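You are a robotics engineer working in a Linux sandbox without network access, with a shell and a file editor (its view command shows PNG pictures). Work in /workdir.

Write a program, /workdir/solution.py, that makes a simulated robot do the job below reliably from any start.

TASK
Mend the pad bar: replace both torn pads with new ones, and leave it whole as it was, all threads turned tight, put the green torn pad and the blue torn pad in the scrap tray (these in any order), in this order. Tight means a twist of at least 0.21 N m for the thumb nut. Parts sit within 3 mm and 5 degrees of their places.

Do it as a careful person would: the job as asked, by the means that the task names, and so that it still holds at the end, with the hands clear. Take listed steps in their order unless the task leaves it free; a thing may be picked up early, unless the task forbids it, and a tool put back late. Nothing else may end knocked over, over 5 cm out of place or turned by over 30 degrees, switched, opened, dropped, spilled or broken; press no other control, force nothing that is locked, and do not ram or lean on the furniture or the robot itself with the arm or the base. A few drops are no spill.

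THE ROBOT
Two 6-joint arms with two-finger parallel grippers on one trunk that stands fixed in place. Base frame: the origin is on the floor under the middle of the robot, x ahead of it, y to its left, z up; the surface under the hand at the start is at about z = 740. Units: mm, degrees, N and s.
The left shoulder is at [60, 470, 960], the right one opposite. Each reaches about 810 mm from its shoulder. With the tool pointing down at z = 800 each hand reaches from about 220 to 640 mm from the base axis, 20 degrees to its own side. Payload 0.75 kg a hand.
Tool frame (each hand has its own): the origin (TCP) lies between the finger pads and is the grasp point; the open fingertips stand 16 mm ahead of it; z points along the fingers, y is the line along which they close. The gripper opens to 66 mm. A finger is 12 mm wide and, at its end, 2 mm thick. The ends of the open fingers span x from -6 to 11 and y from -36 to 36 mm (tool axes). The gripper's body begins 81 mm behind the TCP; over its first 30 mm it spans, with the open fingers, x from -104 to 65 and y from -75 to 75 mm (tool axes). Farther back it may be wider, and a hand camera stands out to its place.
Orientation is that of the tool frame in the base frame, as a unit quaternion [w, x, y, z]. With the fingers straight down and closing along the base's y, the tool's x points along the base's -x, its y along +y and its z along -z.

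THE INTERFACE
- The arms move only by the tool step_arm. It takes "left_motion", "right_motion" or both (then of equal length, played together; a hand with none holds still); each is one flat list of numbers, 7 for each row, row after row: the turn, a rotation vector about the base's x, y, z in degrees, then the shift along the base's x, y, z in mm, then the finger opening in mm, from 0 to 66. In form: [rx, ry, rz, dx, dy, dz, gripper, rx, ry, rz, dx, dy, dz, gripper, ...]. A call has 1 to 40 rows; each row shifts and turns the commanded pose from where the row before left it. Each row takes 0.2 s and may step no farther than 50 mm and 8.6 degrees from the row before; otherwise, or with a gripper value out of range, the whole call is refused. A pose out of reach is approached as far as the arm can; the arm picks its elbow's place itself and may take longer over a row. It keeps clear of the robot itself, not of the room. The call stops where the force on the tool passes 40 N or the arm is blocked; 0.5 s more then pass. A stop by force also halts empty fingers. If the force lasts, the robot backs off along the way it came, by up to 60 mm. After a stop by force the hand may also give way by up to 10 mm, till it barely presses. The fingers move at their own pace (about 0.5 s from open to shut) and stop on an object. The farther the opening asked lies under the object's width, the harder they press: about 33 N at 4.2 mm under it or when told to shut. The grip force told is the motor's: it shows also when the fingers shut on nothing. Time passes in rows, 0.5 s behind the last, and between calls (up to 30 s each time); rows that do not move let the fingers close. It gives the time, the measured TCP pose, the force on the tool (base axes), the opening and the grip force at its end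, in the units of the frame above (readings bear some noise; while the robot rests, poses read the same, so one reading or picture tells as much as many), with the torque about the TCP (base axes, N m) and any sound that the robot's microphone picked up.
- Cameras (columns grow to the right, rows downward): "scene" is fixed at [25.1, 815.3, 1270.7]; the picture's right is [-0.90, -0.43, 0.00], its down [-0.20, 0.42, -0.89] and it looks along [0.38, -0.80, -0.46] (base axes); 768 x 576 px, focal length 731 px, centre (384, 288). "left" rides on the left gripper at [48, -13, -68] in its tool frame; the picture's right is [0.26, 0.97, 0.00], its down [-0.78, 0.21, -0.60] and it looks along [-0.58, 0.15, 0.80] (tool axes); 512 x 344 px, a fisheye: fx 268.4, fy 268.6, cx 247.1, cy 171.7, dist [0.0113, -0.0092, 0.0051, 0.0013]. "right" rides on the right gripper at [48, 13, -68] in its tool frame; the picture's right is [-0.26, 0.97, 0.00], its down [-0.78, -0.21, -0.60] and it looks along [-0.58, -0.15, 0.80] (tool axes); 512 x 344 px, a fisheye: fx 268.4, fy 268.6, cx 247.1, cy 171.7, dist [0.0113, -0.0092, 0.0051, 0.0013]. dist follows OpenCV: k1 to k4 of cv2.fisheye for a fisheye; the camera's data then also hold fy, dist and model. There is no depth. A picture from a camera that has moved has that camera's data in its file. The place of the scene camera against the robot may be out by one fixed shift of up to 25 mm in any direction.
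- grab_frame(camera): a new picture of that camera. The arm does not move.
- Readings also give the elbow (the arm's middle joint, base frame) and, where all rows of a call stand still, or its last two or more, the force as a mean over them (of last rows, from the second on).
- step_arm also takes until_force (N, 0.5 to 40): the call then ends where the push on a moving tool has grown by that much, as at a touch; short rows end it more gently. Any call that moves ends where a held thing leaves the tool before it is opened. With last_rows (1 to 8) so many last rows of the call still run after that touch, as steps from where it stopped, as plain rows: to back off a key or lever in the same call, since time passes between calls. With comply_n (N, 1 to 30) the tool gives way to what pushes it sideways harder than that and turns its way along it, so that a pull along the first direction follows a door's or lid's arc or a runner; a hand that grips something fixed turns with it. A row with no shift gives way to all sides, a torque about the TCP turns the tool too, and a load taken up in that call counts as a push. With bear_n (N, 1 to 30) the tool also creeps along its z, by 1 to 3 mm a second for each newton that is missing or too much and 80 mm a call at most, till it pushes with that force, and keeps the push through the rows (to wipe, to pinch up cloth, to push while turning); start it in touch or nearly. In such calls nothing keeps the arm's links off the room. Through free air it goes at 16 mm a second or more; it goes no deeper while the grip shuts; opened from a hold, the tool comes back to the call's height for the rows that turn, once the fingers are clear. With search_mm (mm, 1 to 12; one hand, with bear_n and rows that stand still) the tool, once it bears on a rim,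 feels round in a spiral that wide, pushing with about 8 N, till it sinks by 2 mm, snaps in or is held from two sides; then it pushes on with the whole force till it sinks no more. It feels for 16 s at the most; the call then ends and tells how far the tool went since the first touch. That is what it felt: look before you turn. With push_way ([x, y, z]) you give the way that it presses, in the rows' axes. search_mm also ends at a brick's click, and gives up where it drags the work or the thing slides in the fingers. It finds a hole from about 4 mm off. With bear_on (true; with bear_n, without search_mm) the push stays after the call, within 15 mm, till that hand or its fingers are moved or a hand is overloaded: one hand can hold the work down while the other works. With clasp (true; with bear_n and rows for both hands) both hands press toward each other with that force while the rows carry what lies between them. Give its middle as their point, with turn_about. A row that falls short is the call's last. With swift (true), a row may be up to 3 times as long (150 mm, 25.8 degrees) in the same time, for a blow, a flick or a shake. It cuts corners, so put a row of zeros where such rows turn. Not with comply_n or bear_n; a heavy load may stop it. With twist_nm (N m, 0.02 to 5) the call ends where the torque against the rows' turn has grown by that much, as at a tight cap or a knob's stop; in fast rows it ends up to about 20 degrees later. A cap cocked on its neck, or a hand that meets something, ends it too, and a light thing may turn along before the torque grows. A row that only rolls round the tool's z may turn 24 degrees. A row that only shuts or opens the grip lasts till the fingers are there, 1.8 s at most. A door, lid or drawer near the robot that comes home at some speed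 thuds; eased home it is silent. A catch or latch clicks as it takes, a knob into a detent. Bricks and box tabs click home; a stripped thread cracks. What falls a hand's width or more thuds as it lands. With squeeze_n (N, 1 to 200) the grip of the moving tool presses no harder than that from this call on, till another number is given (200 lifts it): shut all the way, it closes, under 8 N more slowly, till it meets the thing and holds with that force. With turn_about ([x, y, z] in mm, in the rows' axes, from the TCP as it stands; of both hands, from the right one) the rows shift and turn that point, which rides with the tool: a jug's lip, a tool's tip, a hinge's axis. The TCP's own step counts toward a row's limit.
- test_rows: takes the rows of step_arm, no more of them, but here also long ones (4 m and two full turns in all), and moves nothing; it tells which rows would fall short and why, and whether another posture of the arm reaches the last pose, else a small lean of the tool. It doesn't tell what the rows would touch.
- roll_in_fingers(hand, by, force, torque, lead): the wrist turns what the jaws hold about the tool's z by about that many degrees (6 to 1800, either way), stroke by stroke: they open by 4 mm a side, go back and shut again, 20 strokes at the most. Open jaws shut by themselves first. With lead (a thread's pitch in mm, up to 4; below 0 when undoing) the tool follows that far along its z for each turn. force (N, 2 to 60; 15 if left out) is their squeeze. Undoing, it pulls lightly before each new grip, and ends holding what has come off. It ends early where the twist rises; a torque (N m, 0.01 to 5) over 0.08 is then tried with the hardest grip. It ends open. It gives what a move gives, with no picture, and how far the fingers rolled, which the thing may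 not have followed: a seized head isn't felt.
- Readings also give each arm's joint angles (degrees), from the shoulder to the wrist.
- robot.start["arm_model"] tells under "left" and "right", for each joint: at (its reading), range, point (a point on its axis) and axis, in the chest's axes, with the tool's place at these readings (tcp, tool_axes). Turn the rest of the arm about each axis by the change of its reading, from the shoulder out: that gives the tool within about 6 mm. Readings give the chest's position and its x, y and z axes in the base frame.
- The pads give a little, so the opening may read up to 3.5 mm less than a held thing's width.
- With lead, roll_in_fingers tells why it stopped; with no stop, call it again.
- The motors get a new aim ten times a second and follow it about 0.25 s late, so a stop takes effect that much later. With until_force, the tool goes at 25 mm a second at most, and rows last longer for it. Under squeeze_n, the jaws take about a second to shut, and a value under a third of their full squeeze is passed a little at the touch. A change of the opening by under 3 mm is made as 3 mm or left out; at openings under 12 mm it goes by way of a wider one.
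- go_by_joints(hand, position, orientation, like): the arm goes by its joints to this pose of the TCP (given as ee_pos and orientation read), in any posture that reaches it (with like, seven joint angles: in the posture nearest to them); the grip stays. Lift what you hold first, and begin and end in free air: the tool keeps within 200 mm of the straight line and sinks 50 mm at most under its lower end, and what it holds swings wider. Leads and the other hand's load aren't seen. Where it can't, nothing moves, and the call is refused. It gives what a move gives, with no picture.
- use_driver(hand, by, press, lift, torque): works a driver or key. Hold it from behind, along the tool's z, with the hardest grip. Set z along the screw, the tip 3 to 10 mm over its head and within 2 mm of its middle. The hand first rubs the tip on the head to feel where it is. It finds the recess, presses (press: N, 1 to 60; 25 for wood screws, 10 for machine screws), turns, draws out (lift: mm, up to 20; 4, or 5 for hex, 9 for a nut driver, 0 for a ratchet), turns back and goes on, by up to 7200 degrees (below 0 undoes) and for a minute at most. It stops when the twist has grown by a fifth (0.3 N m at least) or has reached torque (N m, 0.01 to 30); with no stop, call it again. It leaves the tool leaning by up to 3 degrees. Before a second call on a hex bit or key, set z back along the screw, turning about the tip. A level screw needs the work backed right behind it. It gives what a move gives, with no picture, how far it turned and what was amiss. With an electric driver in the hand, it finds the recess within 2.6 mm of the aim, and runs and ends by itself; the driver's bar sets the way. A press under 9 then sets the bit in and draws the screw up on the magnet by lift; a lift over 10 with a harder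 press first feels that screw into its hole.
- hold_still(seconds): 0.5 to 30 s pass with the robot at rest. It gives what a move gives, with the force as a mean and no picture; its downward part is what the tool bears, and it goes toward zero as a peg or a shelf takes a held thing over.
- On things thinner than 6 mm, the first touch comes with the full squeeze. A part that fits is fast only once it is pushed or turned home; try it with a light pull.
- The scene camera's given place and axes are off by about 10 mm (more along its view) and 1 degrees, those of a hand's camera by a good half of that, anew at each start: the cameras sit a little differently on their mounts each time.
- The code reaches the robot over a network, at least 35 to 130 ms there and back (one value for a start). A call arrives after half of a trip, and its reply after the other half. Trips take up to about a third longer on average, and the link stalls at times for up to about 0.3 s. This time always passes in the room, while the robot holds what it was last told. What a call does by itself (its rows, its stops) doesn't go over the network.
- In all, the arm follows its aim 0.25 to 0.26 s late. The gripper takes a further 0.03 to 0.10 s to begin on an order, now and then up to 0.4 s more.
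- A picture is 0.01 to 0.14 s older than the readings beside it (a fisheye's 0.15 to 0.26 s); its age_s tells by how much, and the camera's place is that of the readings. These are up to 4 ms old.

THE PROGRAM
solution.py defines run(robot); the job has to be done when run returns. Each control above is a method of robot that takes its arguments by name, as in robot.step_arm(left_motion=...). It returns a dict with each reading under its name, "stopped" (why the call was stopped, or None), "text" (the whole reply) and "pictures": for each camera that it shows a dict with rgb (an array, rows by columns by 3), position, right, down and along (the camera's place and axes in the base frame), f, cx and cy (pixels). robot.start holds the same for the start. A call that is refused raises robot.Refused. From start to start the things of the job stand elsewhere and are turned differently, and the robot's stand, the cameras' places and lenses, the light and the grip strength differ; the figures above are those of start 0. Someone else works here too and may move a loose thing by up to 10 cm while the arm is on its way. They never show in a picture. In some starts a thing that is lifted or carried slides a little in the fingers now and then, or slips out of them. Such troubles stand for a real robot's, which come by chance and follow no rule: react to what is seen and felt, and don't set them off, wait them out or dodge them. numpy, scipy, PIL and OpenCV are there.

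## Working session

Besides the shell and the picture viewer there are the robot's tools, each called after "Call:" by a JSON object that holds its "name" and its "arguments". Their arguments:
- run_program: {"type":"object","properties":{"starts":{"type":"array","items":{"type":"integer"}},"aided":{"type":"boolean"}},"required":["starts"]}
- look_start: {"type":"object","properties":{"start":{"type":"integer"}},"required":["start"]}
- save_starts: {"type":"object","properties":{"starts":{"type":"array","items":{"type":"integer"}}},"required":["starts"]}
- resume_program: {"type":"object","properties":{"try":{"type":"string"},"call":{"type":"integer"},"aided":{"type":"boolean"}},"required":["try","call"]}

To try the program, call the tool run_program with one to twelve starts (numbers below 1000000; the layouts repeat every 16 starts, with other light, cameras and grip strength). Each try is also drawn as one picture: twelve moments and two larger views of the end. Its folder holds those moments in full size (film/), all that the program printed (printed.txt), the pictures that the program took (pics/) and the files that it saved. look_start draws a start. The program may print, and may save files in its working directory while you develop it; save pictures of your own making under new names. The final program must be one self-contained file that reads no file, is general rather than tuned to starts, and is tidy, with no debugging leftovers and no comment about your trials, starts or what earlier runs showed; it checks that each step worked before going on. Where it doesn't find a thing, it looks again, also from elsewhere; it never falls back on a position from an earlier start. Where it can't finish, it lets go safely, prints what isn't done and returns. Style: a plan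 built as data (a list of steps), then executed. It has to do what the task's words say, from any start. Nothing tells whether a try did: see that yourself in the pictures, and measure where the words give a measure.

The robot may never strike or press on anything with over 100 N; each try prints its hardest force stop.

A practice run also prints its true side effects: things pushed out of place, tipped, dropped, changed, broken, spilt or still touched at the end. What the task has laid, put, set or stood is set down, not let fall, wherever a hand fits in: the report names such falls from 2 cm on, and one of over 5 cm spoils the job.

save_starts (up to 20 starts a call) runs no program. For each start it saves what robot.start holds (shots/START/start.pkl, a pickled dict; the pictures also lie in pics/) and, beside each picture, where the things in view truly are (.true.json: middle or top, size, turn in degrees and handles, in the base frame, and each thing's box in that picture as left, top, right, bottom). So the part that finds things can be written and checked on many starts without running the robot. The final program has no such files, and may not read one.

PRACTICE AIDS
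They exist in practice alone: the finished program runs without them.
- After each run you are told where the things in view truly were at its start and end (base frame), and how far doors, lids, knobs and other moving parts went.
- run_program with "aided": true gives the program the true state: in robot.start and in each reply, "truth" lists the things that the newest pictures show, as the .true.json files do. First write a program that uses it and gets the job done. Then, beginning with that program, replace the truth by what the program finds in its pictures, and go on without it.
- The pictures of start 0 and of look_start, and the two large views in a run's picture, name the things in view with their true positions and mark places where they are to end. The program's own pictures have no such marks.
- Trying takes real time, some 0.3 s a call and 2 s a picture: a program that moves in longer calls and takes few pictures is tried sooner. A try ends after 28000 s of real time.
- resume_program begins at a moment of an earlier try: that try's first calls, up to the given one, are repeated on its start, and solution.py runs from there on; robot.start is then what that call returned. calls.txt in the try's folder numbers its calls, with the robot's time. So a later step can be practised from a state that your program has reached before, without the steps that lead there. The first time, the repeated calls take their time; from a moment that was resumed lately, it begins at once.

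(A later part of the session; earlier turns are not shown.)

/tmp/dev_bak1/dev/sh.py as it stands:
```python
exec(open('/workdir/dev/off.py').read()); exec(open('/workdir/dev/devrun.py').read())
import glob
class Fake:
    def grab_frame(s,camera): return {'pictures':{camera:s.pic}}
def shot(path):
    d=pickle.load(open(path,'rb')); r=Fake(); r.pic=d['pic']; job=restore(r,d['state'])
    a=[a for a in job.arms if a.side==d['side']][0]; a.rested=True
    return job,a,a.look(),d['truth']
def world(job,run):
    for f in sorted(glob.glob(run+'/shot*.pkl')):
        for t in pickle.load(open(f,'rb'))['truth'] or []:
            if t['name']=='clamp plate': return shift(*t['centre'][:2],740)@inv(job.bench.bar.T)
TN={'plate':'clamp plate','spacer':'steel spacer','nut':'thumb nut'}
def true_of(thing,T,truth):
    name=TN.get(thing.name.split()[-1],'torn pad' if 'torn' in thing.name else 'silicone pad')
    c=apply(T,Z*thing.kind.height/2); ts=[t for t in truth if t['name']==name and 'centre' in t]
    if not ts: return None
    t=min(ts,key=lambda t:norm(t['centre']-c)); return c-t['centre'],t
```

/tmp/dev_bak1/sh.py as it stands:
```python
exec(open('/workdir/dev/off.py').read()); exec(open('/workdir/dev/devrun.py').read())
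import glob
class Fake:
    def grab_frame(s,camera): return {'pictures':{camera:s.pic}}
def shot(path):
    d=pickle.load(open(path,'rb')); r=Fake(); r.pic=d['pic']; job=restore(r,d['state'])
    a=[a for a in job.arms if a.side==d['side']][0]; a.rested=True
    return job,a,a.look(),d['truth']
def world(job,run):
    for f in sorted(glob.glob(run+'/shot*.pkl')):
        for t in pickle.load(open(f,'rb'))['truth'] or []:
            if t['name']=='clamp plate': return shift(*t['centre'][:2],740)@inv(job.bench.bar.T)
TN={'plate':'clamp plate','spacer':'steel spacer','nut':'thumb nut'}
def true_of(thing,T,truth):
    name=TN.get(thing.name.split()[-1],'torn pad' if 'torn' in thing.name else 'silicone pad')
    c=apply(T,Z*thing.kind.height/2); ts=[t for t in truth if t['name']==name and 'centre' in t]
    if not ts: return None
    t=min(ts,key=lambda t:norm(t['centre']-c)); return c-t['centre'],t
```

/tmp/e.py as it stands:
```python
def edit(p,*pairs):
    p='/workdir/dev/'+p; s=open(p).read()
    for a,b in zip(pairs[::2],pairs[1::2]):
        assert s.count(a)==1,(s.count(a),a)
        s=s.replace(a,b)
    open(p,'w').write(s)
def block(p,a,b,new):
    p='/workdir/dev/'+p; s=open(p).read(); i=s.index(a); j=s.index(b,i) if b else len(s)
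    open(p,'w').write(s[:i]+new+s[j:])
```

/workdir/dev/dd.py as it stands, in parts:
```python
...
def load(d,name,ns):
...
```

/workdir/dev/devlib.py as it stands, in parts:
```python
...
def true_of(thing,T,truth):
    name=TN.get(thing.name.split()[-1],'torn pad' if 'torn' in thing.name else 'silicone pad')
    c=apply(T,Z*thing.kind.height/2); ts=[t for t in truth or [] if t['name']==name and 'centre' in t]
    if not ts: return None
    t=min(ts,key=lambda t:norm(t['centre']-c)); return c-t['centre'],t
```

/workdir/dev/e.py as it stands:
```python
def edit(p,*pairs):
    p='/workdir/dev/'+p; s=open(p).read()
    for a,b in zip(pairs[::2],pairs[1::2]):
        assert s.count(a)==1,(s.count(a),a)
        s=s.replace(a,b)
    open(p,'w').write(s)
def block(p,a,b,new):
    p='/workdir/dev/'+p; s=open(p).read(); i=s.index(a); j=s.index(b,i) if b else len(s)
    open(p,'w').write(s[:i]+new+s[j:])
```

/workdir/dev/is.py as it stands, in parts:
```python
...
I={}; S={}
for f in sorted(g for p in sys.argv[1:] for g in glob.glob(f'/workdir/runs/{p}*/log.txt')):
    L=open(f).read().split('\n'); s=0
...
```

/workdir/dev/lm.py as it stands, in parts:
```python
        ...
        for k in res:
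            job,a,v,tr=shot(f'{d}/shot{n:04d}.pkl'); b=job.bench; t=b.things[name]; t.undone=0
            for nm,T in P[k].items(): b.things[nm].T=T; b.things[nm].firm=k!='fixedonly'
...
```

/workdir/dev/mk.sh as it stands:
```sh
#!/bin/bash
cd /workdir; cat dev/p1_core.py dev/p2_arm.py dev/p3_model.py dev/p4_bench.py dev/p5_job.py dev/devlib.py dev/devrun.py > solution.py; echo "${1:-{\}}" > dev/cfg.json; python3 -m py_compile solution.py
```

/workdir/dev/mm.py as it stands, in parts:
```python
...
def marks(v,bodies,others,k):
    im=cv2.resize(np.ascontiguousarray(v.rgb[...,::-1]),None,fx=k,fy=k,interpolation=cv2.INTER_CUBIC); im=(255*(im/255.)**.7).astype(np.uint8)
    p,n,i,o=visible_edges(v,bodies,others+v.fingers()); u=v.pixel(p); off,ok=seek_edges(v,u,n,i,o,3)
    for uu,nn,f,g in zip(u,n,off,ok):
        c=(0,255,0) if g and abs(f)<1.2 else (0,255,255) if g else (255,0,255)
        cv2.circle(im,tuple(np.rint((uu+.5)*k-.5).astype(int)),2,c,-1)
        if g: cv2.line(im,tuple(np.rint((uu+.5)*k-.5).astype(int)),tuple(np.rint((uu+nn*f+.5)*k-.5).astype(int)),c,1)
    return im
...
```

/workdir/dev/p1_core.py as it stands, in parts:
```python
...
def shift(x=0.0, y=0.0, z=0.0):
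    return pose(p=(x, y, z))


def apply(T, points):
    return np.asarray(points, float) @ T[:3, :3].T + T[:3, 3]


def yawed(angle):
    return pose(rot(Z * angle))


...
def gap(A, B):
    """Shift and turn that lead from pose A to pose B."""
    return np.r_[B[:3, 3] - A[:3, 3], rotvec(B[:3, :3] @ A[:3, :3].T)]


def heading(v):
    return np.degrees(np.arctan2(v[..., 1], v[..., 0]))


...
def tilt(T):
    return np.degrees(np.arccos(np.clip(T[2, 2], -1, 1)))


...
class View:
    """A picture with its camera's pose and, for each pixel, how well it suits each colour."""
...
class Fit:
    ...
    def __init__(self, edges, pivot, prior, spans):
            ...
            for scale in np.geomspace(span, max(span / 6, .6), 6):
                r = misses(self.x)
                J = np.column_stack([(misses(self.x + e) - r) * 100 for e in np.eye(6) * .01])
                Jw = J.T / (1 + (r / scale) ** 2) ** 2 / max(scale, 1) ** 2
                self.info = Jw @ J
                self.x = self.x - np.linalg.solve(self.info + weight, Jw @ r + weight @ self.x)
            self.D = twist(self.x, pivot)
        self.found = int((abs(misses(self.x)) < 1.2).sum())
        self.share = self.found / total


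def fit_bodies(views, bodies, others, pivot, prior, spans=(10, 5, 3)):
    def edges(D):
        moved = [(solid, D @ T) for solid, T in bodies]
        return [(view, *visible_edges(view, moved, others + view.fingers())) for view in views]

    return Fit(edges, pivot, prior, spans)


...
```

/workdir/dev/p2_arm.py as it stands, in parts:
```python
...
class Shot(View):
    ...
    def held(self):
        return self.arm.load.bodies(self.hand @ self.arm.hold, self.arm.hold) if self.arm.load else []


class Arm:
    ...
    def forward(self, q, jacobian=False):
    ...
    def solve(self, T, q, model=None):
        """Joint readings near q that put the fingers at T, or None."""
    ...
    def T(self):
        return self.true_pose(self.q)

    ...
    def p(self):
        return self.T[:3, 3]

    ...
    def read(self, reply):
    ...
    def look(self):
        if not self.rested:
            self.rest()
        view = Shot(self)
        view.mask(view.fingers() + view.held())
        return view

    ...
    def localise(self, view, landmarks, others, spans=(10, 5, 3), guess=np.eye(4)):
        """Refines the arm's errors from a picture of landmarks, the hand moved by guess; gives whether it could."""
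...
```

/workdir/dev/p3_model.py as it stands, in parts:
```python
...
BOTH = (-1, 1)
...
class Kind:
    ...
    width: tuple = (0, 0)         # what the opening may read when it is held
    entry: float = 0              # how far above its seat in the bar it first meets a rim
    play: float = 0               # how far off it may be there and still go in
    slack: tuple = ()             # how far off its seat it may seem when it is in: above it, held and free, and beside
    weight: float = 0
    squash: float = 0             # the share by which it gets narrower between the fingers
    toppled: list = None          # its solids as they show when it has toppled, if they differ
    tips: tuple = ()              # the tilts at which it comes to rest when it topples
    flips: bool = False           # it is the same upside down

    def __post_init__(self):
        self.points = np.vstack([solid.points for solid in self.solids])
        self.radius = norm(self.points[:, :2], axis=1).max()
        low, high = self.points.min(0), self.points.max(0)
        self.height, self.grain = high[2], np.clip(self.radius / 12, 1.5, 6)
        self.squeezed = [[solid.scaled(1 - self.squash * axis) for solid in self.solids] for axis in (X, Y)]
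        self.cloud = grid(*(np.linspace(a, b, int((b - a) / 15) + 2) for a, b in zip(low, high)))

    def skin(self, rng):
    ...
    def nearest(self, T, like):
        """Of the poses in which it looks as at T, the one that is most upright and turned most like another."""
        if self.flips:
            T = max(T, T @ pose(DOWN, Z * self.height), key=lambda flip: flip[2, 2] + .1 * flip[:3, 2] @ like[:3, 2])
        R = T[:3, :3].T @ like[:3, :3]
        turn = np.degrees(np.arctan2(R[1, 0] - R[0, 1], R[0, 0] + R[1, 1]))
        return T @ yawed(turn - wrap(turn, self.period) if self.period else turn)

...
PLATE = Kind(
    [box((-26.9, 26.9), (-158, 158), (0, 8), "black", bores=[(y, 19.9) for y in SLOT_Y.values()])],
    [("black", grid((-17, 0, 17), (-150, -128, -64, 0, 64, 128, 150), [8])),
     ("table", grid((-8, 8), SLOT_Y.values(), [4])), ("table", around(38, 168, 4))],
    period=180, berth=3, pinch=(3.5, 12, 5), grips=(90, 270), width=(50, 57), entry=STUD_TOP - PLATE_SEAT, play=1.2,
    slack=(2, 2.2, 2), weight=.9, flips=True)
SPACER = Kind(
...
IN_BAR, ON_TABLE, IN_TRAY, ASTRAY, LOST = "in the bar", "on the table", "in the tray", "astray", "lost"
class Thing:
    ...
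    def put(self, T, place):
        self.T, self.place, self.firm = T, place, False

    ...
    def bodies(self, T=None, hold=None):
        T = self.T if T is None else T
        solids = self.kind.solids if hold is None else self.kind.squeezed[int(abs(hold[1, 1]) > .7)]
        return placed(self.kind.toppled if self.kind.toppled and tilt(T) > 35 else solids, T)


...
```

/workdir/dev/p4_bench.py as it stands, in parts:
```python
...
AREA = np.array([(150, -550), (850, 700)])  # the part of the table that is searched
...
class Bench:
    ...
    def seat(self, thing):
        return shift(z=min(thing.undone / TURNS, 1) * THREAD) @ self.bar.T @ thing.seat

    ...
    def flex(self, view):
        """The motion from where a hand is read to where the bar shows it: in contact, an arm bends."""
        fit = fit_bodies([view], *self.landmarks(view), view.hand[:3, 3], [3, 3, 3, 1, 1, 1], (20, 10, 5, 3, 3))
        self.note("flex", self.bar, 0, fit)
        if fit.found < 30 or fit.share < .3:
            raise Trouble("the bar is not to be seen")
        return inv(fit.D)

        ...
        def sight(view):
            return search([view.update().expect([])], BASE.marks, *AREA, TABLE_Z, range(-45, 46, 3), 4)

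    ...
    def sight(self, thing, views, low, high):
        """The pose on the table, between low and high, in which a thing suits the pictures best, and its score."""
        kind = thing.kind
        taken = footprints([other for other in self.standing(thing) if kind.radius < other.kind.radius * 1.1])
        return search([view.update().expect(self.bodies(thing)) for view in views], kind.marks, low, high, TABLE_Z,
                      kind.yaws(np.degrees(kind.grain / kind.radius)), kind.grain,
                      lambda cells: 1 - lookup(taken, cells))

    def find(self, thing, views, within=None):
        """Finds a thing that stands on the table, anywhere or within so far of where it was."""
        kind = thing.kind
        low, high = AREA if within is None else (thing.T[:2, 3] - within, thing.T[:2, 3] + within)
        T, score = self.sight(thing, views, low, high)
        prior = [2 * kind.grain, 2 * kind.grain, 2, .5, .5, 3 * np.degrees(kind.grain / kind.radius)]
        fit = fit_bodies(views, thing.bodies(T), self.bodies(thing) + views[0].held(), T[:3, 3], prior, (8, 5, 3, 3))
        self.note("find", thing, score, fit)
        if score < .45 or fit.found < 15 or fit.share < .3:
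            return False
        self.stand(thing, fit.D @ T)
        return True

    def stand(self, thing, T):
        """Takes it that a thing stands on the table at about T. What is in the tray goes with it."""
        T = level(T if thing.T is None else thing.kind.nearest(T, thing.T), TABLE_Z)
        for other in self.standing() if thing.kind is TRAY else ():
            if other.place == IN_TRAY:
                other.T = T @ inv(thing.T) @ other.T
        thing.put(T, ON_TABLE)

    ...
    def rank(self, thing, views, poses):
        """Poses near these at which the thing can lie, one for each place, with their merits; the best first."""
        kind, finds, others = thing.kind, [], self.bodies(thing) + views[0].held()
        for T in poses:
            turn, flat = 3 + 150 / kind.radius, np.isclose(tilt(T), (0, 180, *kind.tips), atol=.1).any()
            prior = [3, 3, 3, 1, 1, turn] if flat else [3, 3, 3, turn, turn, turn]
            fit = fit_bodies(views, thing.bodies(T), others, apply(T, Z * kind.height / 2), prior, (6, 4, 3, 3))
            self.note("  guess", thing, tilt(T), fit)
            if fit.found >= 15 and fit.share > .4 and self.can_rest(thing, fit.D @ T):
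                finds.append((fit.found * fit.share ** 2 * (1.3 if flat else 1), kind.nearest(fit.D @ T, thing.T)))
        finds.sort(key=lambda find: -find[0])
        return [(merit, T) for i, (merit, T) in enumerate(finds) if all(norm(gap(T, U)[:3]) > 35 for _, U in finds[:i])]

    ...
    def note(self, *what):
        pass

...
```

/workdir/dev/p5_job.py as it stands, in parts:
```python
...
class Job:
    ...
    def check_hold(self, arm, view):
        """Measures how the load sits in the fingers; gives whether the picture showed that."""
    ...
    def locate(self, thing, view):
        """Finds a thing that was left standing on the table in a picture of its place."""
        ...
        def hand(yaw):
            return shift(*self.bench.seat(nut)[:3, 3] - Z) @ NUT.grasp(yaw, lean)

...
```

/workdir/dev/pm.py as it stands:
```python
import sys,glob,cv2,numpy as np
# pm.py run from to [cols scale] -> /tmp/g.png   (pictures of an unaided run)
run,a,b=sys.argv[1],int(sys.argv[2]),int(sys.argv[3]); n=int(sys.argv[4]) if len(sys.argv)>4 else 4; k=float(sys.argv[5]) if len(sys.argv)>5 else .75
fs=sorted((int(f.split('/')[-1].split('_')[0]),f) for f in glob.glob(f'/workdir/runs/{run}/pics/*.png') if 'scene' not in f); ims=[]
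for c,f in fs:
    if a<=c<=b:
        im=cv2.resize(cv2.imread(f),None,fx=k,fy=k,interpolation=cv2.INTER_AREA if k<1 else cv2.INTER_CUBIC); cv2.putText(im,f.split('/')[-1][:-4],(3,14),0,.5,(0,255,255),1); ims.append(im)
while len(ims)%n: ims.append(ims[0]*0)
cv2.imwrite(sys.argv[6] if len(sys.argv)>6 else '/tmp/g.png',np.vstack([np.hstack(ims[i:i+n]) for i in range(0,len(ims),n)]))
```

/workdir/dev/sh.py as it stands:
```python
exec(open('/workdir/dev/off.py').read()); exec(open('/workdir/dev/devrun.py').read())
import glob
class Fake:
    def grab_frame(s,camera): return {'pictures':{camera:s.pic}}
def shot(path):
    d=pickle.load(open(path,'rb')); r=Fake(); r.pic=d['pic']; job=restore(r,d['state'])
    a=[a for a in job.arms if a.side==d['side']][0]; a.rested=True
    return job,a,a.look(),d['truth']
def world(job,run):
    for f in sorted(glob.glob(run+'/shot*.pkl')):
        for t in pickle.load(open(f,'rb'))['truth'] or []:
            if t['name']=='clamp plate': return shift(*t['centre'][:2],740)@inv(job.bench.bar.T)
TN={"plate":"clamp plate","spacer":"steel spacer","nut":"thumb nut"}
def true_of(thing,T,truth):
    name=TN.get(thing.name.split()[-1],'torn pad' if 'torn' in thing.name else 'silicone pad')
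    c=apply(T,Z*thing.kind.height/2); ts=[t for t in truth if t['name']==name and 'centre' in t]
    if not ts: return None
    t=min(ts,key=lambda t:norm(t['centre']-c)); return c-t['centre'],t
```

```bash
cd /workdir; cat > /tmp/r.py <<'E'
exec(open('/workdir/dev/mm.py').read().split("if __name__=='__main__' and len(sys.argv)>1:\n  ims")[0])
base='/workdir/runs/062_start217/shot0400.pkl'; run='061_start217'
job,a,v,tr=shot(base); d=pickle.load(open(base,'rb')); M=inv(a.forward(a.q))@View(d['pic']).T; b=job.bench; t=b.things['plate']; goal=b.seat(t); goal=t.kind.nearest(goal,a.T@a.hold); w=a.width
fs=sorted(int(f.split('/')[-1].split('_')[0]) for f in glob.glob(f'/workdir/runs/{run}/pics/*left.png'))
for n in [n for n in fs if 462<=n<=720]:
    pic=json.load(open(f'/workdir/runs/{run}/pics/{n}_left.json')); pic['rgb']=cv2.imread(f'/workdir/runs/{run}/pics/{n}_left.png')[...,::-1].copy()
    H=View(pic).T@inv(M); H[:3,:3]=Rotation.from_matrix(H[:3,:3]).as_matrix()
    a.q=a.solve(H,a.q,a.forward); a.width=w; a.robot.pic=pic
    view=a.look(); ok=job.check_hold(a,view)
    try: T=b.flex(view)@view.hand@a.hold
    except Trouble: print(n,'no bar'); continue
    e=lambda y:(apply(T,(0,y,0))-apply(goal,(0,y,0)))
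    print(n,int(ok),gap(goal,T).round(1),'ends',e(142).round(1),e(-142).round(1),'slant %.0f'%(180-tilt(a.hold)))
E
python3 /tmp/r.py
```

```text
462 1 [  4.7 -10.   31.6  -5.6  -0.3  -0. ] ends [  4.8 -10.7  17.7] [ 4.5 -9.3 45.5] slant 3
465 1 [-1.7  0.7 55.6 -2.1  0.8  0.3] ends [-2.6  0.6 50.3] [-0.8  0.8 61. ] slant 3
469 1 [-3.4  0.8 39.  -2.3 -0.3  0.3] ends [-4.2  0.7 33.2] [-2.7  0.9 44.8] slant 2
472 1 [-2.3 -0.1 54.9 -1.7  0.1  0.1] ends [-2.7 -0.1 50.8] [-1.9 -0.  59. ] slant 2
478 1 [-1.9  2.6 36.   0.1 -0.2  0.4] ends [-3.   2.6 36.2] [-0.8  2.6 35.7] slant 2
481 1 [ 1.3  2.2 19.9  7.9 -0.3 -0.1] ends [ 1.5  0.8 39.4] [1.1 3.5 0.3] slant 10
485 1 [-2.3  3.3 56.9  9.  -0.7  0.2] ends [-2.9  1.6 79.2] [-1.8  5.1 34.6] slant 11
491 1 [-0.1  0.1 40.6 -1.8 -0.9 -0.1] ends [ 0.1 -0.  36.2] [-0.4  0.1 45. ] slant 10
494 1 [-2.2  1.8 56.6 -0.9 -1.  -0. ] ends [-2.   1.8 54.4] [-2.3  1.9 58.8] slant 10
499 1 [ 1.9 -0.7 39.2 -2.7 -0.4  0.1] ends [ 1.7 -0.9 32.4] [ 2.1 -0.6 45.9] slant 8
502 1 [-0.9  0.8 56.3 -1.4 -0.9 -0.1] ends [-0.7  0.8 52.8] [-1.   0.9 59.8] slant 8
509 1 [-2.7 -0.1 38.1 -2.6 -0.1  0.1] ends [-3.  -0.2 31.7] [-2.4  0.1 44.6] slant 6
512 1 [-4.1  2.5 54.7 -1.8 -0.7 -0.1] ends [-3.9  2.4 50.2] [-4.2  2.5 59.2] slant 6
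519 1 [-0.2 -2.  38.8 -2.3 -0.7 -0.4] ends [ 0.8 -2.1 33.1] [-1.3 -1.9 44.5] slant 4
522 1 [-2.7 -0.6 57.5 -1.8 -1.1 -0.1] ends [-2.5 -0.6 53. ] [-2.8 -0.5 62. ] slant 4
529 1 [ 2.   0.2 39.  -2.3 -0.6 -0.4] ends [ 3.   0.1 33.4] [ 1.   0.3 44.6] slant 3
532 1 [-0.6  2.6 54.7 -1.6 -0.7 -0.1] ends [-0.2  2.5 50.9] [-1.   2.6 58.6] slant 3
539 1 [-2.3  2.8 37.  -0.4  0.1  0.2] ends [-2.9  2.8 36. ] [-1.7  2.8 38. ] slant 3
542 1 [-0.6  1.9 19.4  8.2 -0.8  0.2] ends [-1.2  0.5 39.6] [ 0.1  3.3 -0.8] slant 12
545 1 [-3.8  4.6 55.5  9.4 -0.8  0.5] ends [-5.1  2.7 78.7] [-2.5  6.5 32.2] slant 12
553 1 [ 1.5 -2.5 39.4 -2.5 -0.1  0. ] ends [ 1.4 -2.6 33.3] [ 1.5 -2.4 45.5] slant 11
556 1 [-1.7  0.  55.2 -1.  -0.6 -0.3] ends [-0.9 -0.  52.7] [-2.5  0.1 57.6] slant 11
560 1 [-2.5  5.5 35.3 -0.2  0.3  0. ] ends [-2.6  5.5 34.7] [-2.5  5.5 35.9] slant 11
565 1 [-1.4  4.9 59.5  0.7 -0.2 -0.2] ends [-0.8  4.9 61.2] [-2.   5.  57.8] slant 11
568 1 [-2.3  5.7 62.1  0.8  0.  -0.2] ends [-2.   5.7 64. ] [-2.7  5.7 60.2] slant 11
571 1 [105.  141.6  11.3  -0.2  -0.1   0.8] ends [103.  141.6  10.9] [107.  141.6  11.7] slant 11
578 0 [106.9 137.5  22.3  -0.6  -0.7  -0. ] ends [107.  137.5  20.9] [106.9 137.5  23.8] slant 11
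581 0 [102.5 138.8  16.7  10.7  -0.4  -0.1] ends [102.6 136.3  43.1] [102.4 141.2  -9.7] slant 11
590 1 [101.8 140.3 -10.1   0.8   0.2   0.4] ends [100.9 140.3  -8.2] [102.7 140.4 -12.1] slant 0
593 1 [-4.5 -0.7 57.5  0.2 -0.6 -0.2] ends [-3.9 -0.8 58. ] [-5.1 -0.7 57. ] slant 1
600 1 [ 1.3 -0.6 41.2 -1.6 -1.1  0.3] ends [ 0.7 -0.6 37.3] [ 2.  -0.5 45.2] slant 1
603 1 [-0.5  1.2 56.4 -1.  -1.1  0.2] ends [-1.1  1.2 54. ] [ 0.1  1.2 58.8] slant 1
610 1 [-0.6 -1.3 37.9 -2.9 -0.8  0.3] ends [-1.3 -1.5 30.6] [ 0.1 -1.2 45.2] slant 3
613 1 [-2.5  1.1 54.8 -1.7 -0.5 -0.1] ends [-2.2  1.  50.5] [-2.8  1.1 59.1] slant 3
621 1 [-0.3 -0.6 40.3 -2.1 -0.7  0.4] ends [-1.2 -0.7 35. ] [ 0.6 -0.5 45.6] slant 4
624 1 [-1.  -0.1 56.3 -1.5 -0.7  0.3] ends [-1.7 -0.1 52.5] [-0.4 -0.  60.1] slant 4
628 1 [ 0.5 -0.1 38.7 -2.6 -0.2  0.3] ends [-0.2 -0.2 32.4] [ 1.2  0.1 45.1] slant 6
631 1 [-1.1  0.7 55.7 -2.1 -0.5 -0. ] ends [-1.   0.6 50.4] [-1.2  0.8 61. ] slant 6
635 1 [-0.5 -1.9 40.2 -2.1 -0.5  0.3] ends [-1.2 -2.  35. ] [ 0.2 -1.8 45.3] slant 7
638 1 [-2.4  0.9 54.8 -1.4 -1.  -0. ] ends [-2.3  0.9 51.3] [-2.5  1.  58.3] slant 7
644 1 [ 1.2 -1.5 39.7 -2.5 -0.9  0.1] ends [ 1.1 -1.7 33.6] [ 1.4 -1.4 45.9] slant 8
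647 1 [ 0.2  0.2 56.1 -1.8 -1.1 -0. ] ends [ 0.2  0.1 51.6] [ 0.1  0.3 60.7] slant 8
654 1 [-1.2  2.4 39.9 -1.6 -0.8  0. ] ends [-1.3  2.3 36. ] [-1.2  2.4 43.8] slant 9
657 1 [ 1.2  2.2 20.1  8.2 -0.8 -0.2] ends [ 1.6  0.8 40.3] [ 0.9  3.7 -0.1] slant 1
661 1 [-2.   3.7 54.  11.4 -1.   0.1] ends [-2.4  0.9 82. ] [-1.6  6.5 26. ] slant 3
668 1 [-0.3  2.4 35.4  5.2  0.4 -0.4] ends [ 0.7  1.8 48.3] [-1.4  3.  22.4] slant 8
671 1 [-2.6  1.1 54.7 11.7 -0.8  0.1] ends [-3.1 -1.9 83.6] [-2.   4.1 25.8] slant 15
676 1 [ 1.4  2.3 35.7  8.1  0.1 -0.3] ends [ 2.1  0.8 55.8] [ 0.8  3.7 15.6] slant 24
679 1 [-0.1  2.3 55.3  9.7  0.1 -0.7] ends [ 1.7  0.3 79.3] [-1.8  4.4 31.4] slant 24
686 1 [-1.   2.2 34.2  8.6 -0.4 -0.1] ends [-0.8  0.6 55.5] [-1.2  3.8 12.9] slant 33
689 1 [-2.6  0.3 53.7 12.4  0.   0.1] ends [-2.8 -3.  84.1] [-2.4  3.6 23.2] slant 36
696 0 [ 0.  -2.8 37.6  0.3  0.4 -0. ] ends [ 0.  -2.8 38.4] [-0.  -2.8 36.8] slant 36
700 1 [ 2.3 -1.3 18.1  7.6  0.3 -1.4] ends [ 5.9 -2.7 36.9] [-1.3  0.  -0.8] slant 45
703 no bar
710 no bar
714 no bar
717 no bar
720 1 [101.8 127.4  42.2  12.3  -0.    0.5] ends [100.5 124.2  72.3] [103.1 130.7  12. ] slant 53
```

```bash
cd /workdir; python3 - <<'E'
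import cv2,numpy as np
ims=[]
for n in (296,451,455,459,578,581):
    im=cv2.resize(cv2.imread(f'runs/061_start217/pics/{n}_left.png'),None,fx=.9,fy=.9,interpolation=cv2.INTER_AREA); cv2.putText(im,str(n),(3,14),0,.5,(0,255,255),1); ims.append(im)
cv2.imwrite('/tmp/g.png',np.vstack([np.hstack(ims[i:i+3]) for i in range(0,6,3)]))
E
grep -h 'find plate' runs/0[56]*/log.txt | awk '{print $5,$6,$7}' | sort -n | awk '{a[NR]=$0} END{print NR; for(i=1;i<=8;i++)print a[i]; print a[int(NR/2)]}'; sed -n '/^def search/,/^def /p' dev/p1_core.py
```

```text
134
0.57 383 0.92
0.58 323 0.99
0.59 299 0.98
0.59 300 0.96
0.59 301 0.97
0.59 303 0.96
0.59 304 0.96
0.59 308 0.98
0.61 344 0.98
def search(views, marks, low, high, z, yaws, step, allowed=None):
    """The level pose between low and high at which groups of coloured marks suit the pictures best, and its score."""
    edge = int(max(norm(points[:, :2], axis=1).max() for _, points in marks) / step) + 2
    cells = plane(np.subtract(low, edge * step), np.add(high, edge * step), step)
    inner = cells[edge:-edge, edge:-edge]
    layers = {}
    for colour, points in marks:
        for height in set(points[:, 2]):
            like, shown = layer(views, cells, z + height, colour)
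            layers[colour, height] = ((like * shown).sum(0) + (.05 if colour == "table" else .02)) / (shown.sum(0) + .1)
    usable = 1 if allowed is None else allowed(inner)
    best = (None, -1)
    for yaw in yaws:
        score = usable
        for colour, points in marks:
            steps = np.rint(apply(yawed(yaw), points)[:, :2] / step).astype(int) + edge
            score = score * sum(layers[colour, height][i:i + inner.shape[0], j:j + inner.shape[1]]
                                for (i, j), height in zip(steps, points[:, 2])) / len(points)
        score = cv2.GaussianBlur(score, (3, 3), 0) ** (1 / len(marks))
        if score.max() > best[1]:
            best = shift(*inner[np.unravel_index(score.argmax(), score.shape)], z) @ yawed(yaw), score.max()
    return best


def votes(view, cells, colours, bare):
```

View /tmp/g.png

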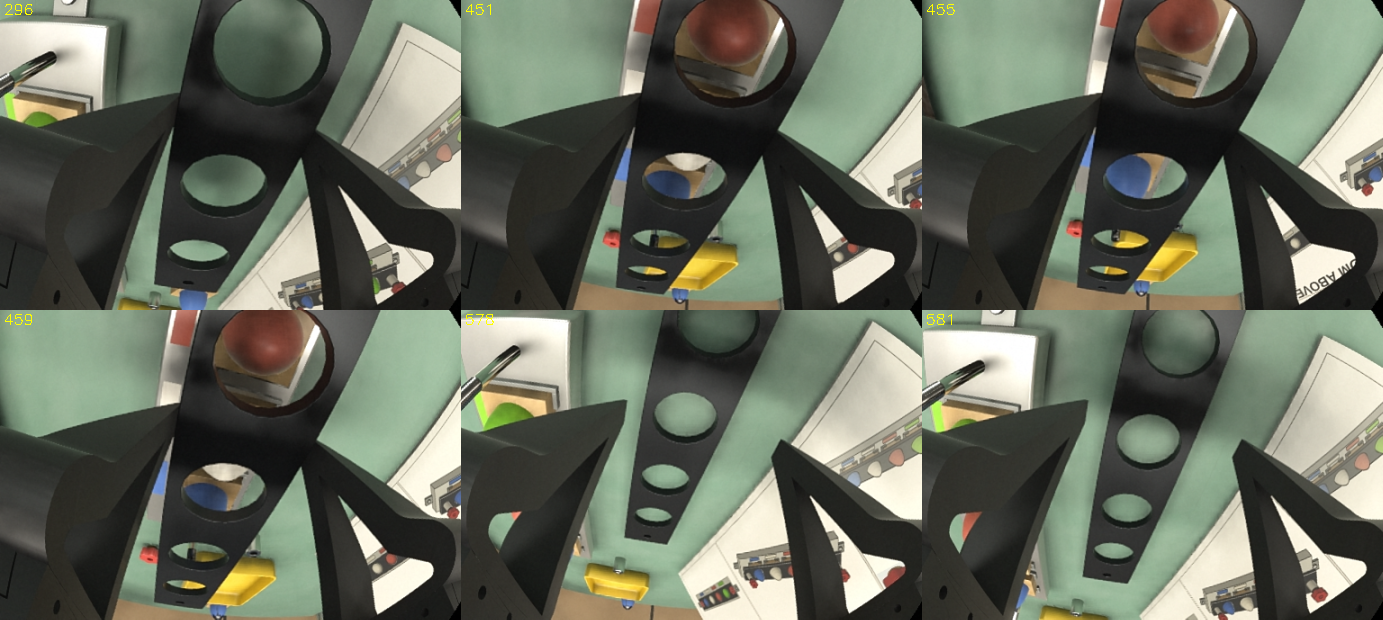

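```bash
cd /workdir; cat > /tmp/r.py <<'E'
exec(open('/workdir/dev/mm.py').read().split("if __name__=='__main__' and len(sys.argv)>1:\n  ims")[0])
base='/workdir/runs/062_start217/shot0389.pkl'; run='061_start217'
job,a,v,tr=shot(base); d=pickle.load(open(base,'rb')); M=inv(a.forward(a.q))@View(d['pic']).T; b=job.bench; t=b.things['plate']; T0=t.T; print(T0[:3,3],heading(T0[:3,1]))
rec=[]; b.note=lambda w,t,s,f: rec.append('%.2f %d %.2f'%(s,f.found,f.share))
for n in (0,304,430,433,578,581):
    if n:
        pic=json.load(open(f'/workdir/runs/{run}/pics/{n}_left.json')); pic['rgb']=cv2.imread(f'/workdir/runs/{run}/pics/{n}_left.png')[...,::-1].copy()
        H=View(pic).T@inv(M); H[:3,:3]=Rotation.from_matrix(H[:3,:3]).as_matrix()
        a.q=a.solve(H,a.q,a.forward); a.width=66; a.robot.pic=pic
    view=job.look(a); print(n,a.p.round())
    for w,off in ((25,0),(140,0),(25,64),(25,-64)):
        t.put(T0@shift(y=off),ON_TABLE); ok=b.find(t,[view],w); print('   ',w,off,ok,rec[-1],(inv(T0)@t.T)[:2,3].round(),round(heading((inv(T0)@t.T)[:3,0])))
    t.put(T0,ON_TABLE)
E
python3 /tmp/r.py
```

```text
[494.86 184.19 740.  ] 89.23557594299406
0 [495. 183. 806.]
    25 0 True 0.61 353 0.98 [-0.  0.] 0
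    140 0 True 0.61 355 0.98 [-0.  0.] 0
    25 64 True 0.52 257 0.92 [ 0. 64.] 0
    25 -64 True 0.57 275 0.77 [ -0. -64.] 0
304 [494. 182. 808.]
    25 0 True 0.61 349 0.98 [-0. -0.] 0
    140 0 True 0.61 349 0.98 [-0. -0.] 0
    25 64 True 0.52 252 0.90 [-1. 64.] 0
    25 -64 True 0.57 275 0.77 [ -0. -64.] 0
430 [494. 182. 806.]
    25 0 True 0.57 288 0.93 [-22.  -2.] 1
    140 0 True 0.65 301 0.96 [-21. -66.] 1
    25 64 True 0.51 205 0.88 [-23.  62.] 1
    25 -64 True 0.65 303 0.96 [-21. -66.] 1
433 [471. 180. 808.]
    25 0 True 0.58 310 0.95 [-22.  -2.] 1
    140 0 True 0.66 315 0.99 [-22. -66.] 1
    25 64 True 0.51 241 0.92 [-23.  62.] 1
    25 -64 True 0.66 315 0.99 [-22. -66.] 1
578 [496. 183. 811.]
    25 0 True 0.57 289 0.94 [0. 0.] 1
    140 0 True 0.65 295 0.99 [  1. -64.] 1
    25 64 True 0.50 228 0.92 [-1. 64.] 1
    25 -64 True 0.65 295 0.99 [  1. -64.] 1
581 [493. 181. 805.]
    25 0 True 0.58 339 0.95 [0. 0.] 1
    140 0 True 0.66 350 0.98 [  1. -64.] 1
    25 64 True 0.52 254 0.91 [-1. 64.] 1
    25 -64 True 0.66 350 0.98 [  1. -64.] 1
```

```bash
cd /workdir; python3 - <<'E'
exec(open('dev/e.py').read())
edit('p3_model.py',"    flips: bool = False           # it is the same upside down\n","    flips: bool = False           # it is the same upside down\n    repeats: tuple = (0,)         # the shifts along its y at which it looks nearly the same\n",
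"slack=(2, 2.2, 2), weight=.9, flips=True)","slack=(2, 2.2, 2), weight=.9, flips=True, repeats=(0, -64, 64, -128, 128))")
edit('p4_bench.py',
'''        fit = fit_bodies(views, thing.bodies(T), self.bodies(thing) + views[0].held(), T[:3, 3], prior, (8, 5, 3, 3))
''','''        others = self.bodies(thing) + views[0].held()
        fit, T = max(((fit_bodies(views, thing.bodies(start), others, start[:3, 3], prior, (8, 5, 3, 3)), start)
                      for start in (T @ shift(y=y) for y in kind.repeats)), key=lambda pair: pair[0].merit)
''',
"finds.append((fit.found * fit.share ** 2 * (1.3","finds.append((fit.merit * (1.3")
edit('p1_core.py','''        self.share = self.found / total
''','''        self.share = self.found / total

    @property
    def merit(self):
        return self.found * self.share ** 2
''')
E
cat dev/off.py | head -5; python3 /tmp/r.py; ls runs/061_start215/pics | grep png | tr '\n' ' ' | sed 's/.png//g; s/_left/L/g; s/_right/R/g' | cut -c1-700; awk '{d=$2-p; p=$2; if($1>270&&$1<345) printf "%s:%s%.0f ",$1,substr($4,1,2),d}' runs/061_start215/calls.txt
```

```text
import os,sys
for f in ("p1_core","p2_arm","p3_model","p4_bench","p5_job","devlib"): exec(open(f'/workdir/dev/{f}.py').read())
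def ortho(view,F,xs,ys,z,k=8,grid=5):
    x=np.arange(xs[1],xs[0],-1/k); y=np.arange(ys[1],ys[0],-1/k)
    P=np.dstack([*np.meshgrid(x,y,indexing='ij'),np.full((len(x),len(y)),z)])
[494.86 184.19 740.  ] 89.23557594299406
0 [495. 183. 806.]
    25 0 True 0.61 353 0.98 [-0.  0.] 0
    140 0 True 0.61 355 0.98 [-0.  0.] 0
    25 64 True 0.52 355 0.98 [-0.  0.] 0
    25 -64 True 0.57 354 0.98 [-0.  0.] 0
304 [494. 182. 808.]
    25 0 True 0.61 349 0.98 [-0. -0.] 0
    140 0 True 0.61 349 0.98 [-0. -0.] 0
    25 64 True 0.52 349 0.98 [-0. -0.] 0
    25 -64 True 0.57 350 0.98 [-0. -0.] 0
430 [494. 182. 806.]
    25 0 True 0.57 305 0.97 [-21. -66.] 1
    140 0 True 0.65 301 0.96 [-21. -66.] 1
    25 64 True 0.51 297 0.96 [-21. -66.] 1
    25 -64 True 0.65 303 0.96 [-21. -66.] 1
433 [471. 180. 808.]
    25 0 True 0.58 315 0.99 [-22. -66.] 1
    140 0 True 0.66 315 0.99 [-22. -66.] 1
    25 64 True 0.51 315 0.99 [-22. -66.] 1
    25 -64 True 0.66 315 0.99 [-22. -66.] 1
578 [496. 183. 811.]
    25 0 True 0.57 295 0.99 [  1. -64.] 1
    140 0 True 0.65 295 0.99 [  1. -64.] 1
    25 64 True 0.50 296 0.99 [  1. -64.] 1
    25 -64 True 0.65 295 0.99 [  1. -64.] 1
581 [493. 181. 805.]
    25 0 True 0.58 351 0.99 [  1. -64.] 1
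    140 0 True 0.66 350 0.98 [  1. -64.] 1
    25 64 True 0.52 351 0.99 [  1. -64.] 1
    25 -64 True 0.66 350 0.98 [  1. -64.] 1
000L 000R 000_scene 012L 015L 019L 022L 026L 029L 033L 036L 040L 044L 048L 052L 061R 064R 068R 071R 075R 078R 082R 085R 089R 093R 097R 1002L 1006L 1013L 1018R 101R 1026R 1029R 1036R 1041L 1050L 1053L 1061L 1066R 1074R 1077R 1084R 108L 152L 155L 159L 166L 171L 180L 183L 190L 194L 236L 239L 243L 250L 254L 264L 268L 275L 278L 286L 289L 292L 295L 306L 315L 318L 326L 329L 339L 342L 349L 354L 361L 364L 367L 371L 374L 377L 380L 389L 392L 396L 401L 406R 416R 419R 426R 432L 442L 445L 450L 453L 457L 463L 466L 474L 477L 484L 487L 494L 497L 502L 505L 514L 517L 525L 528L 533L 536L 544L 547L 555L 558L 563L 566L 574L 577L 584L 589L 592L 701L 704L 713L 717L 722L 727L 730L 903L 906L 974L 977L 991L 994L 
271:st1 272:st1 273:st1 274:gr0 275:st5 276:go1 277:gr0 278:st3 279:st2 280:st1 281:st1 282:st1 283:st1 284:gr0 285:st8 286:go1 287:gr0 288:st1 289:st2 290:st2 291:st2 292:st2 293:st1 294:st1 295:st1 296:gr0 297:st6 298:go1 299:gr0 300:st3 301:st2 302:st1 303:st2 304:st1 305:st1 306:gr0 307:st9 308:st1 309:go1 310:gr0 311:st1 312:st1 313:st2 314:st1 315:st7 316:go1 317:gr0 318:st4 319:go1 320:gr0 321:st4 322:go1 323:gr0 324:st18 325:go1 326:gr0 327:st4 328:go1 329:gr0 330:st4 331:go1 332:gr0 333:st12 334:go1 335:gr0 336:st1 337:st2 338:st2 339:st1 340:st1 341:st1 342:st1 343:gr0 344:st6 
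```

```bash
cd /workdir; cat > dev/al.py <<'E'
exec(open('/workdir/dev/mm.py').read().split("if __name__")[0])
import re
R=[]
for d in sorted(g for p in sys.argv[1:] for g in glob.glob(f'/workdir/runs/{p}*/log.txt')):
    for l in open(d):
        m=re.match(r' *(\d+) +\d+ +find plate',l)
        if not m: continue
        job,a,v,tr=shot(d.replace('log.txt',f'shot{int(m[1]):04d}.pkl')); b=job.bench; t=b.things['plate']; b.localise(v)
        if not b.find(t,[v],25): print('none',d,m[1]); continue
        T=t.T; e=true_of(t,T,tr); ms=[fit_bodies([v],t.bodies(T@shift(y=y)),b.bodies(t),(T@shift(y=y))[:3,3],[12,12,2,.5,.5,6],(8,5,3,3)).merit for y in PLATE.repeats]
        R.append((ms[0]/max(ms[1:]),norm(e[0][:2]) if e else -1,d.split('/')[3],m[1]))
print(len(R),'largest errors',np.sort([r[1] for r in R])[-4:]); print(*['%.2f %.0f %s %s'%r for r in sorted(R)[:6]],sep='\n')
E
python3 dev/al.py 051 053 055 057 060; python3 dev/pm.py 061_start215 264 349 4 .7
```

```text
98 largest errors [12.66 13.09 14.32 14.87]
1.08 1 051_start135 391
1.09 1 051_start135 388
1.38 1 055_start146 279
1.43 6 057_start179 383
1.44 6 055_start149 398
1.46 1 055_start146 392
```

View /tmp/g.png

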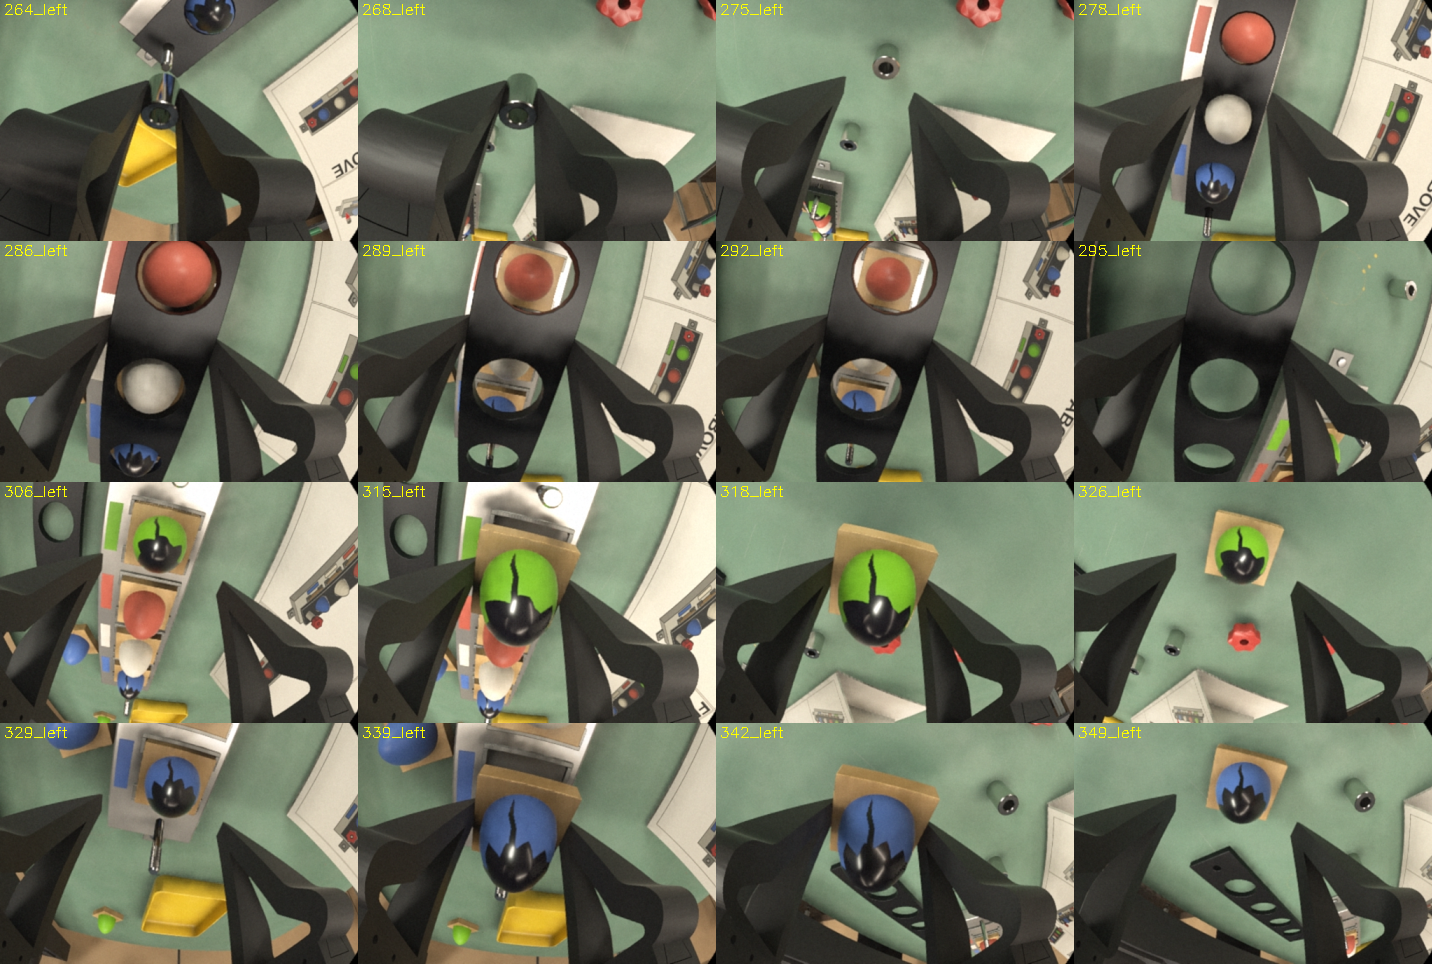

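```bash
cd /workdir; cat > /tmp/r2.py <<'E'
exec(open('/workdir/dev/mm.py').read().split("if __name__")[0])
ims=[]
for p in ('051_start135/shot0388','055_start146/shot0279'):
    job,a,v,tr=shot(f'/workdir/runs/{p}.pkl'); b=job.bench; t=b.things['plate']; b.localise(v); b.find(t,[v],25); T=t.T
    for y in PLATE.repeats:
        S=T@shift(y=y); f=fit_bodies([v],t.bodies(S),b.bodies(t),S[:3,3],[12,12,2,.5,.5,6],(8,5,3,3)); print(y,f.found,'%.2f'%f.share,'%.2f'%b.sight(t,[v],S[:2,3]-6,S[:2,3]+6)[1])
    ims.append(cv2.resize(marks(v,t.bodies(T),b.bodies(t),2),(640,430)))
cv2.imwrite('/tmp/g.png',np.hstack(ims))
E
python3 /tmp/r2.py; grep -h 'down plate' runs/0[56]*/log.txt | sed 's/.*\] \[//; s/\]//' | awk '{print sqrt($1*$1+$2*$2+$3*$3)}' | sort -n | tail -8 | tr '\n' ' '; grep 'down ' runs/062_start215/log.txt | cut -c1-140
```

```text
0 346 0.97 0.62
-64 192 0.88 0.60
64 380 0.89 0.58
-128 95 0.81 0.53
128 303 0.85 0.55
0 328 0.98 0.62
-64 251 0.78 0.56
64 265 0.92 0.52
-128 138 0.54 0.54
128 139 0.84 0.46
16.7896 16.8671 17.0332 18.8648 19.1807 19.8101 23.4823 23.9518  132   230 down left nut [ 0.21 -1.43  1.07 -0.24 -0.04  0.03] [-5.4 -1.9  8.8]
 154   267 down left spacer [-0.16 -0.26 -0.1  -0.02 -0.2  -0.09] [-10.    0.5   8.8]
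 210   381 down right nut [ 0.57  1.12  0.63  0.14 -0.02  0.09] [-13.3  -3.1   5.3]
 231   422 down right spacer [ 2.06  0.49  0.66 -0.07 -0.32  0.39] [-7.5  0.2  7. ]
 259   464 down plate [ 0.51  0.51  2.2   0.41 -0.32  0.36] [-6.7  5.2 22.4]
 281   497 down torn green pad [ 0.21  1.63  0.84  0.2  -0.09  0.28] [-5.8 -1.3 10.1]
 303   536 down torn blue pad [ 0.74  0.23  0.57 -0.07  0.07  0.06] [-7.2 -1.  12.3]
 395   665 down new green pad [ 0.77 -0.1   0.66  0.14 -0.07 -0.08] [-4.2 -8.8  6.5]
```

View /tmp/g.png

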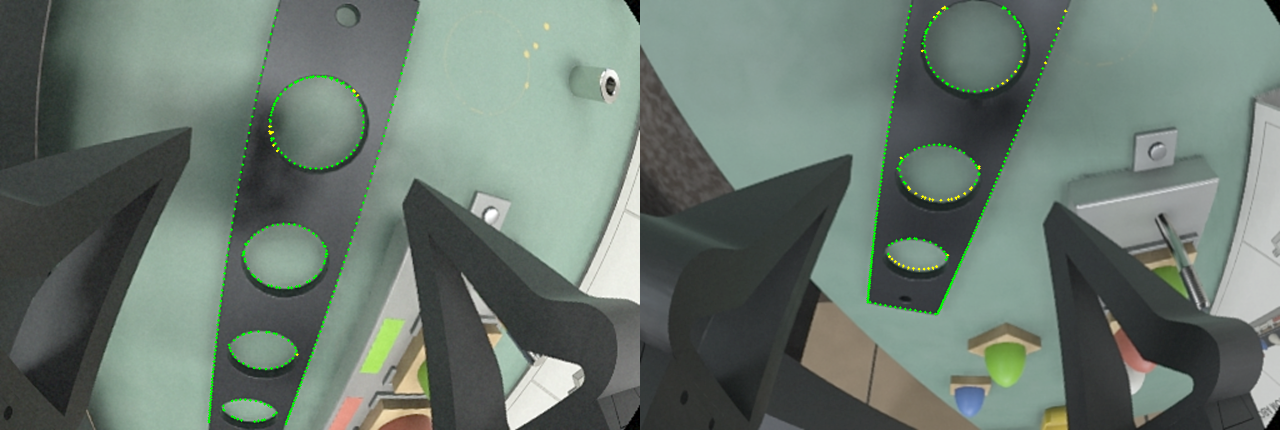

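```bash
cd /workdir; python3 - <<'E'
exec(open('dev/e.py').read())
edit('p1_core.py','''
    @property
    def merit(self):
        return self.found * self.share ** 2
''','')
edit('p4_bench.py',"finds.append((fit.merit * (1.3","finds.append((fit.found * fit.share ** 2 * (1.3")
block('p4_bench.py','    def find(self','    def stand(self','''    def find(self, thing, views, within=None):
        """Finds a thing that stands on the table, anywhere or within so far of where it was or seems to be."""
        kind, finds, others = thing.kind, [], self.bodies(thing) + views[0].held()
        prior = [2 * kind.grain, 2 * kind.grain, 2, .5, .5, 3 * np.degrees(kind.grain / kind.radius)]
        for y in kind.repeats:
            low, high = AREA if within is None else apply(thing.T, Y * y)[:2] + np.c_[list(BOTH)] * within
            T, score = self.sight(thing, views, low, high)
            fit = fit_bodies(views, thing.bodies(T), others, T[:3, 3], prior, (8, 5, 3, 3))
            self.note("find", thing, score, fit)
            if score >= .45 and fit.found >= 15 and fit.share >= .3:
                finds.append((score * fit.share, fit.D @ T))
        if finds:
            self.stand(thing, max(finds, key=lambda find: find[0])[1])
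        return bool(finds)

''')
E
cat > dev/al.py <<'E'
exec(open('/workdir/dev/mm.py').read().split("if __name__")[0])
import re
R=[]; rng=np.random.default_rng(0); W=[]
for d in sorted(g for p in sys.argv[1:] for g in glob.glob(f'/workdir/runs/{p}*/log.txt')):
    for n in sorted({int(l.split()[0]) for l in open(d) if re.match(r' *(\d+) +\d+ +find plate',l)}):
        job,a,v,tr=shot(d.replace('log.txt',f'shot{n:04d}.pkl')); b=job.bench; t=b.things['plate']; b.localise(v)
        if not b.find(t,[v],25): print('none',d,n); continue
        T=t.T; rec=[]; b.note=lambda w,t,s,f: rec.append(s*f.share); t0=time.time(); b.find(t,[v],25); t0=time.time()-t0
        R.append((rec[0]/max(rec[1:]),t0,d.split('/')[3],n))
        ang=rng.uniform(0,6.3); r=rng.uniform(30,100); t.put(T@shift(r*np.cos(ang)*.4,r*np.sin(ang))@yawed(rng.normal()*8),ON_TABLE); off=(inv(T)@t.T)[:2,3]
        for k in range(2):
            try: job.locate(t,v)
            except Trouble: break
        e=norm(gap(T,t.T)[:3])
        if e>2: W.append((d.split('/')[3],n,off.round(),round(e),t.place))
print(len(R)); print(*['%.2f %.1fs %s %s'%r for r in sorted(R)[:6]],sep='\n'); print('wrong',*W,sep='\n')
E
python3 /tmp/r.py | awk '/True|False/{printf "%s%s ",$(NF-2),$(NF-1); next}{print ""; printf "%s: ",$1}'; echo; python3 dev/al.py 051 053 057 060
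```

```text
[494.86: 
0: [-0.0.] [-0.0.] [-0.0.] [-0.0.] 
304: [-0.-0.] [-0.-0.] [-0.-0.] [-0.-0.] 
430: [-21.-66.] [-21.-66.] [-21.-66.] [-21.-66.] 
433: [-22.-66.] [-22.-66.] [-22.-66.] [-22.-66.] 
578: 1.-64.] 1.-64.] 1.-64.] 1.-64.] 
581: 1.-64.] 1.-64.] 1.-64.] 1.-64.] 
78
1.12 0.4s 051_start135 388
1.13 0.3s 051_start135 391
1.20 0.3s 053_start39 442
1.21 0.3s 053_start39 317
1.22 0.3s 057_start168 391
1.23 0.3s 051_start139 406
wrong
```

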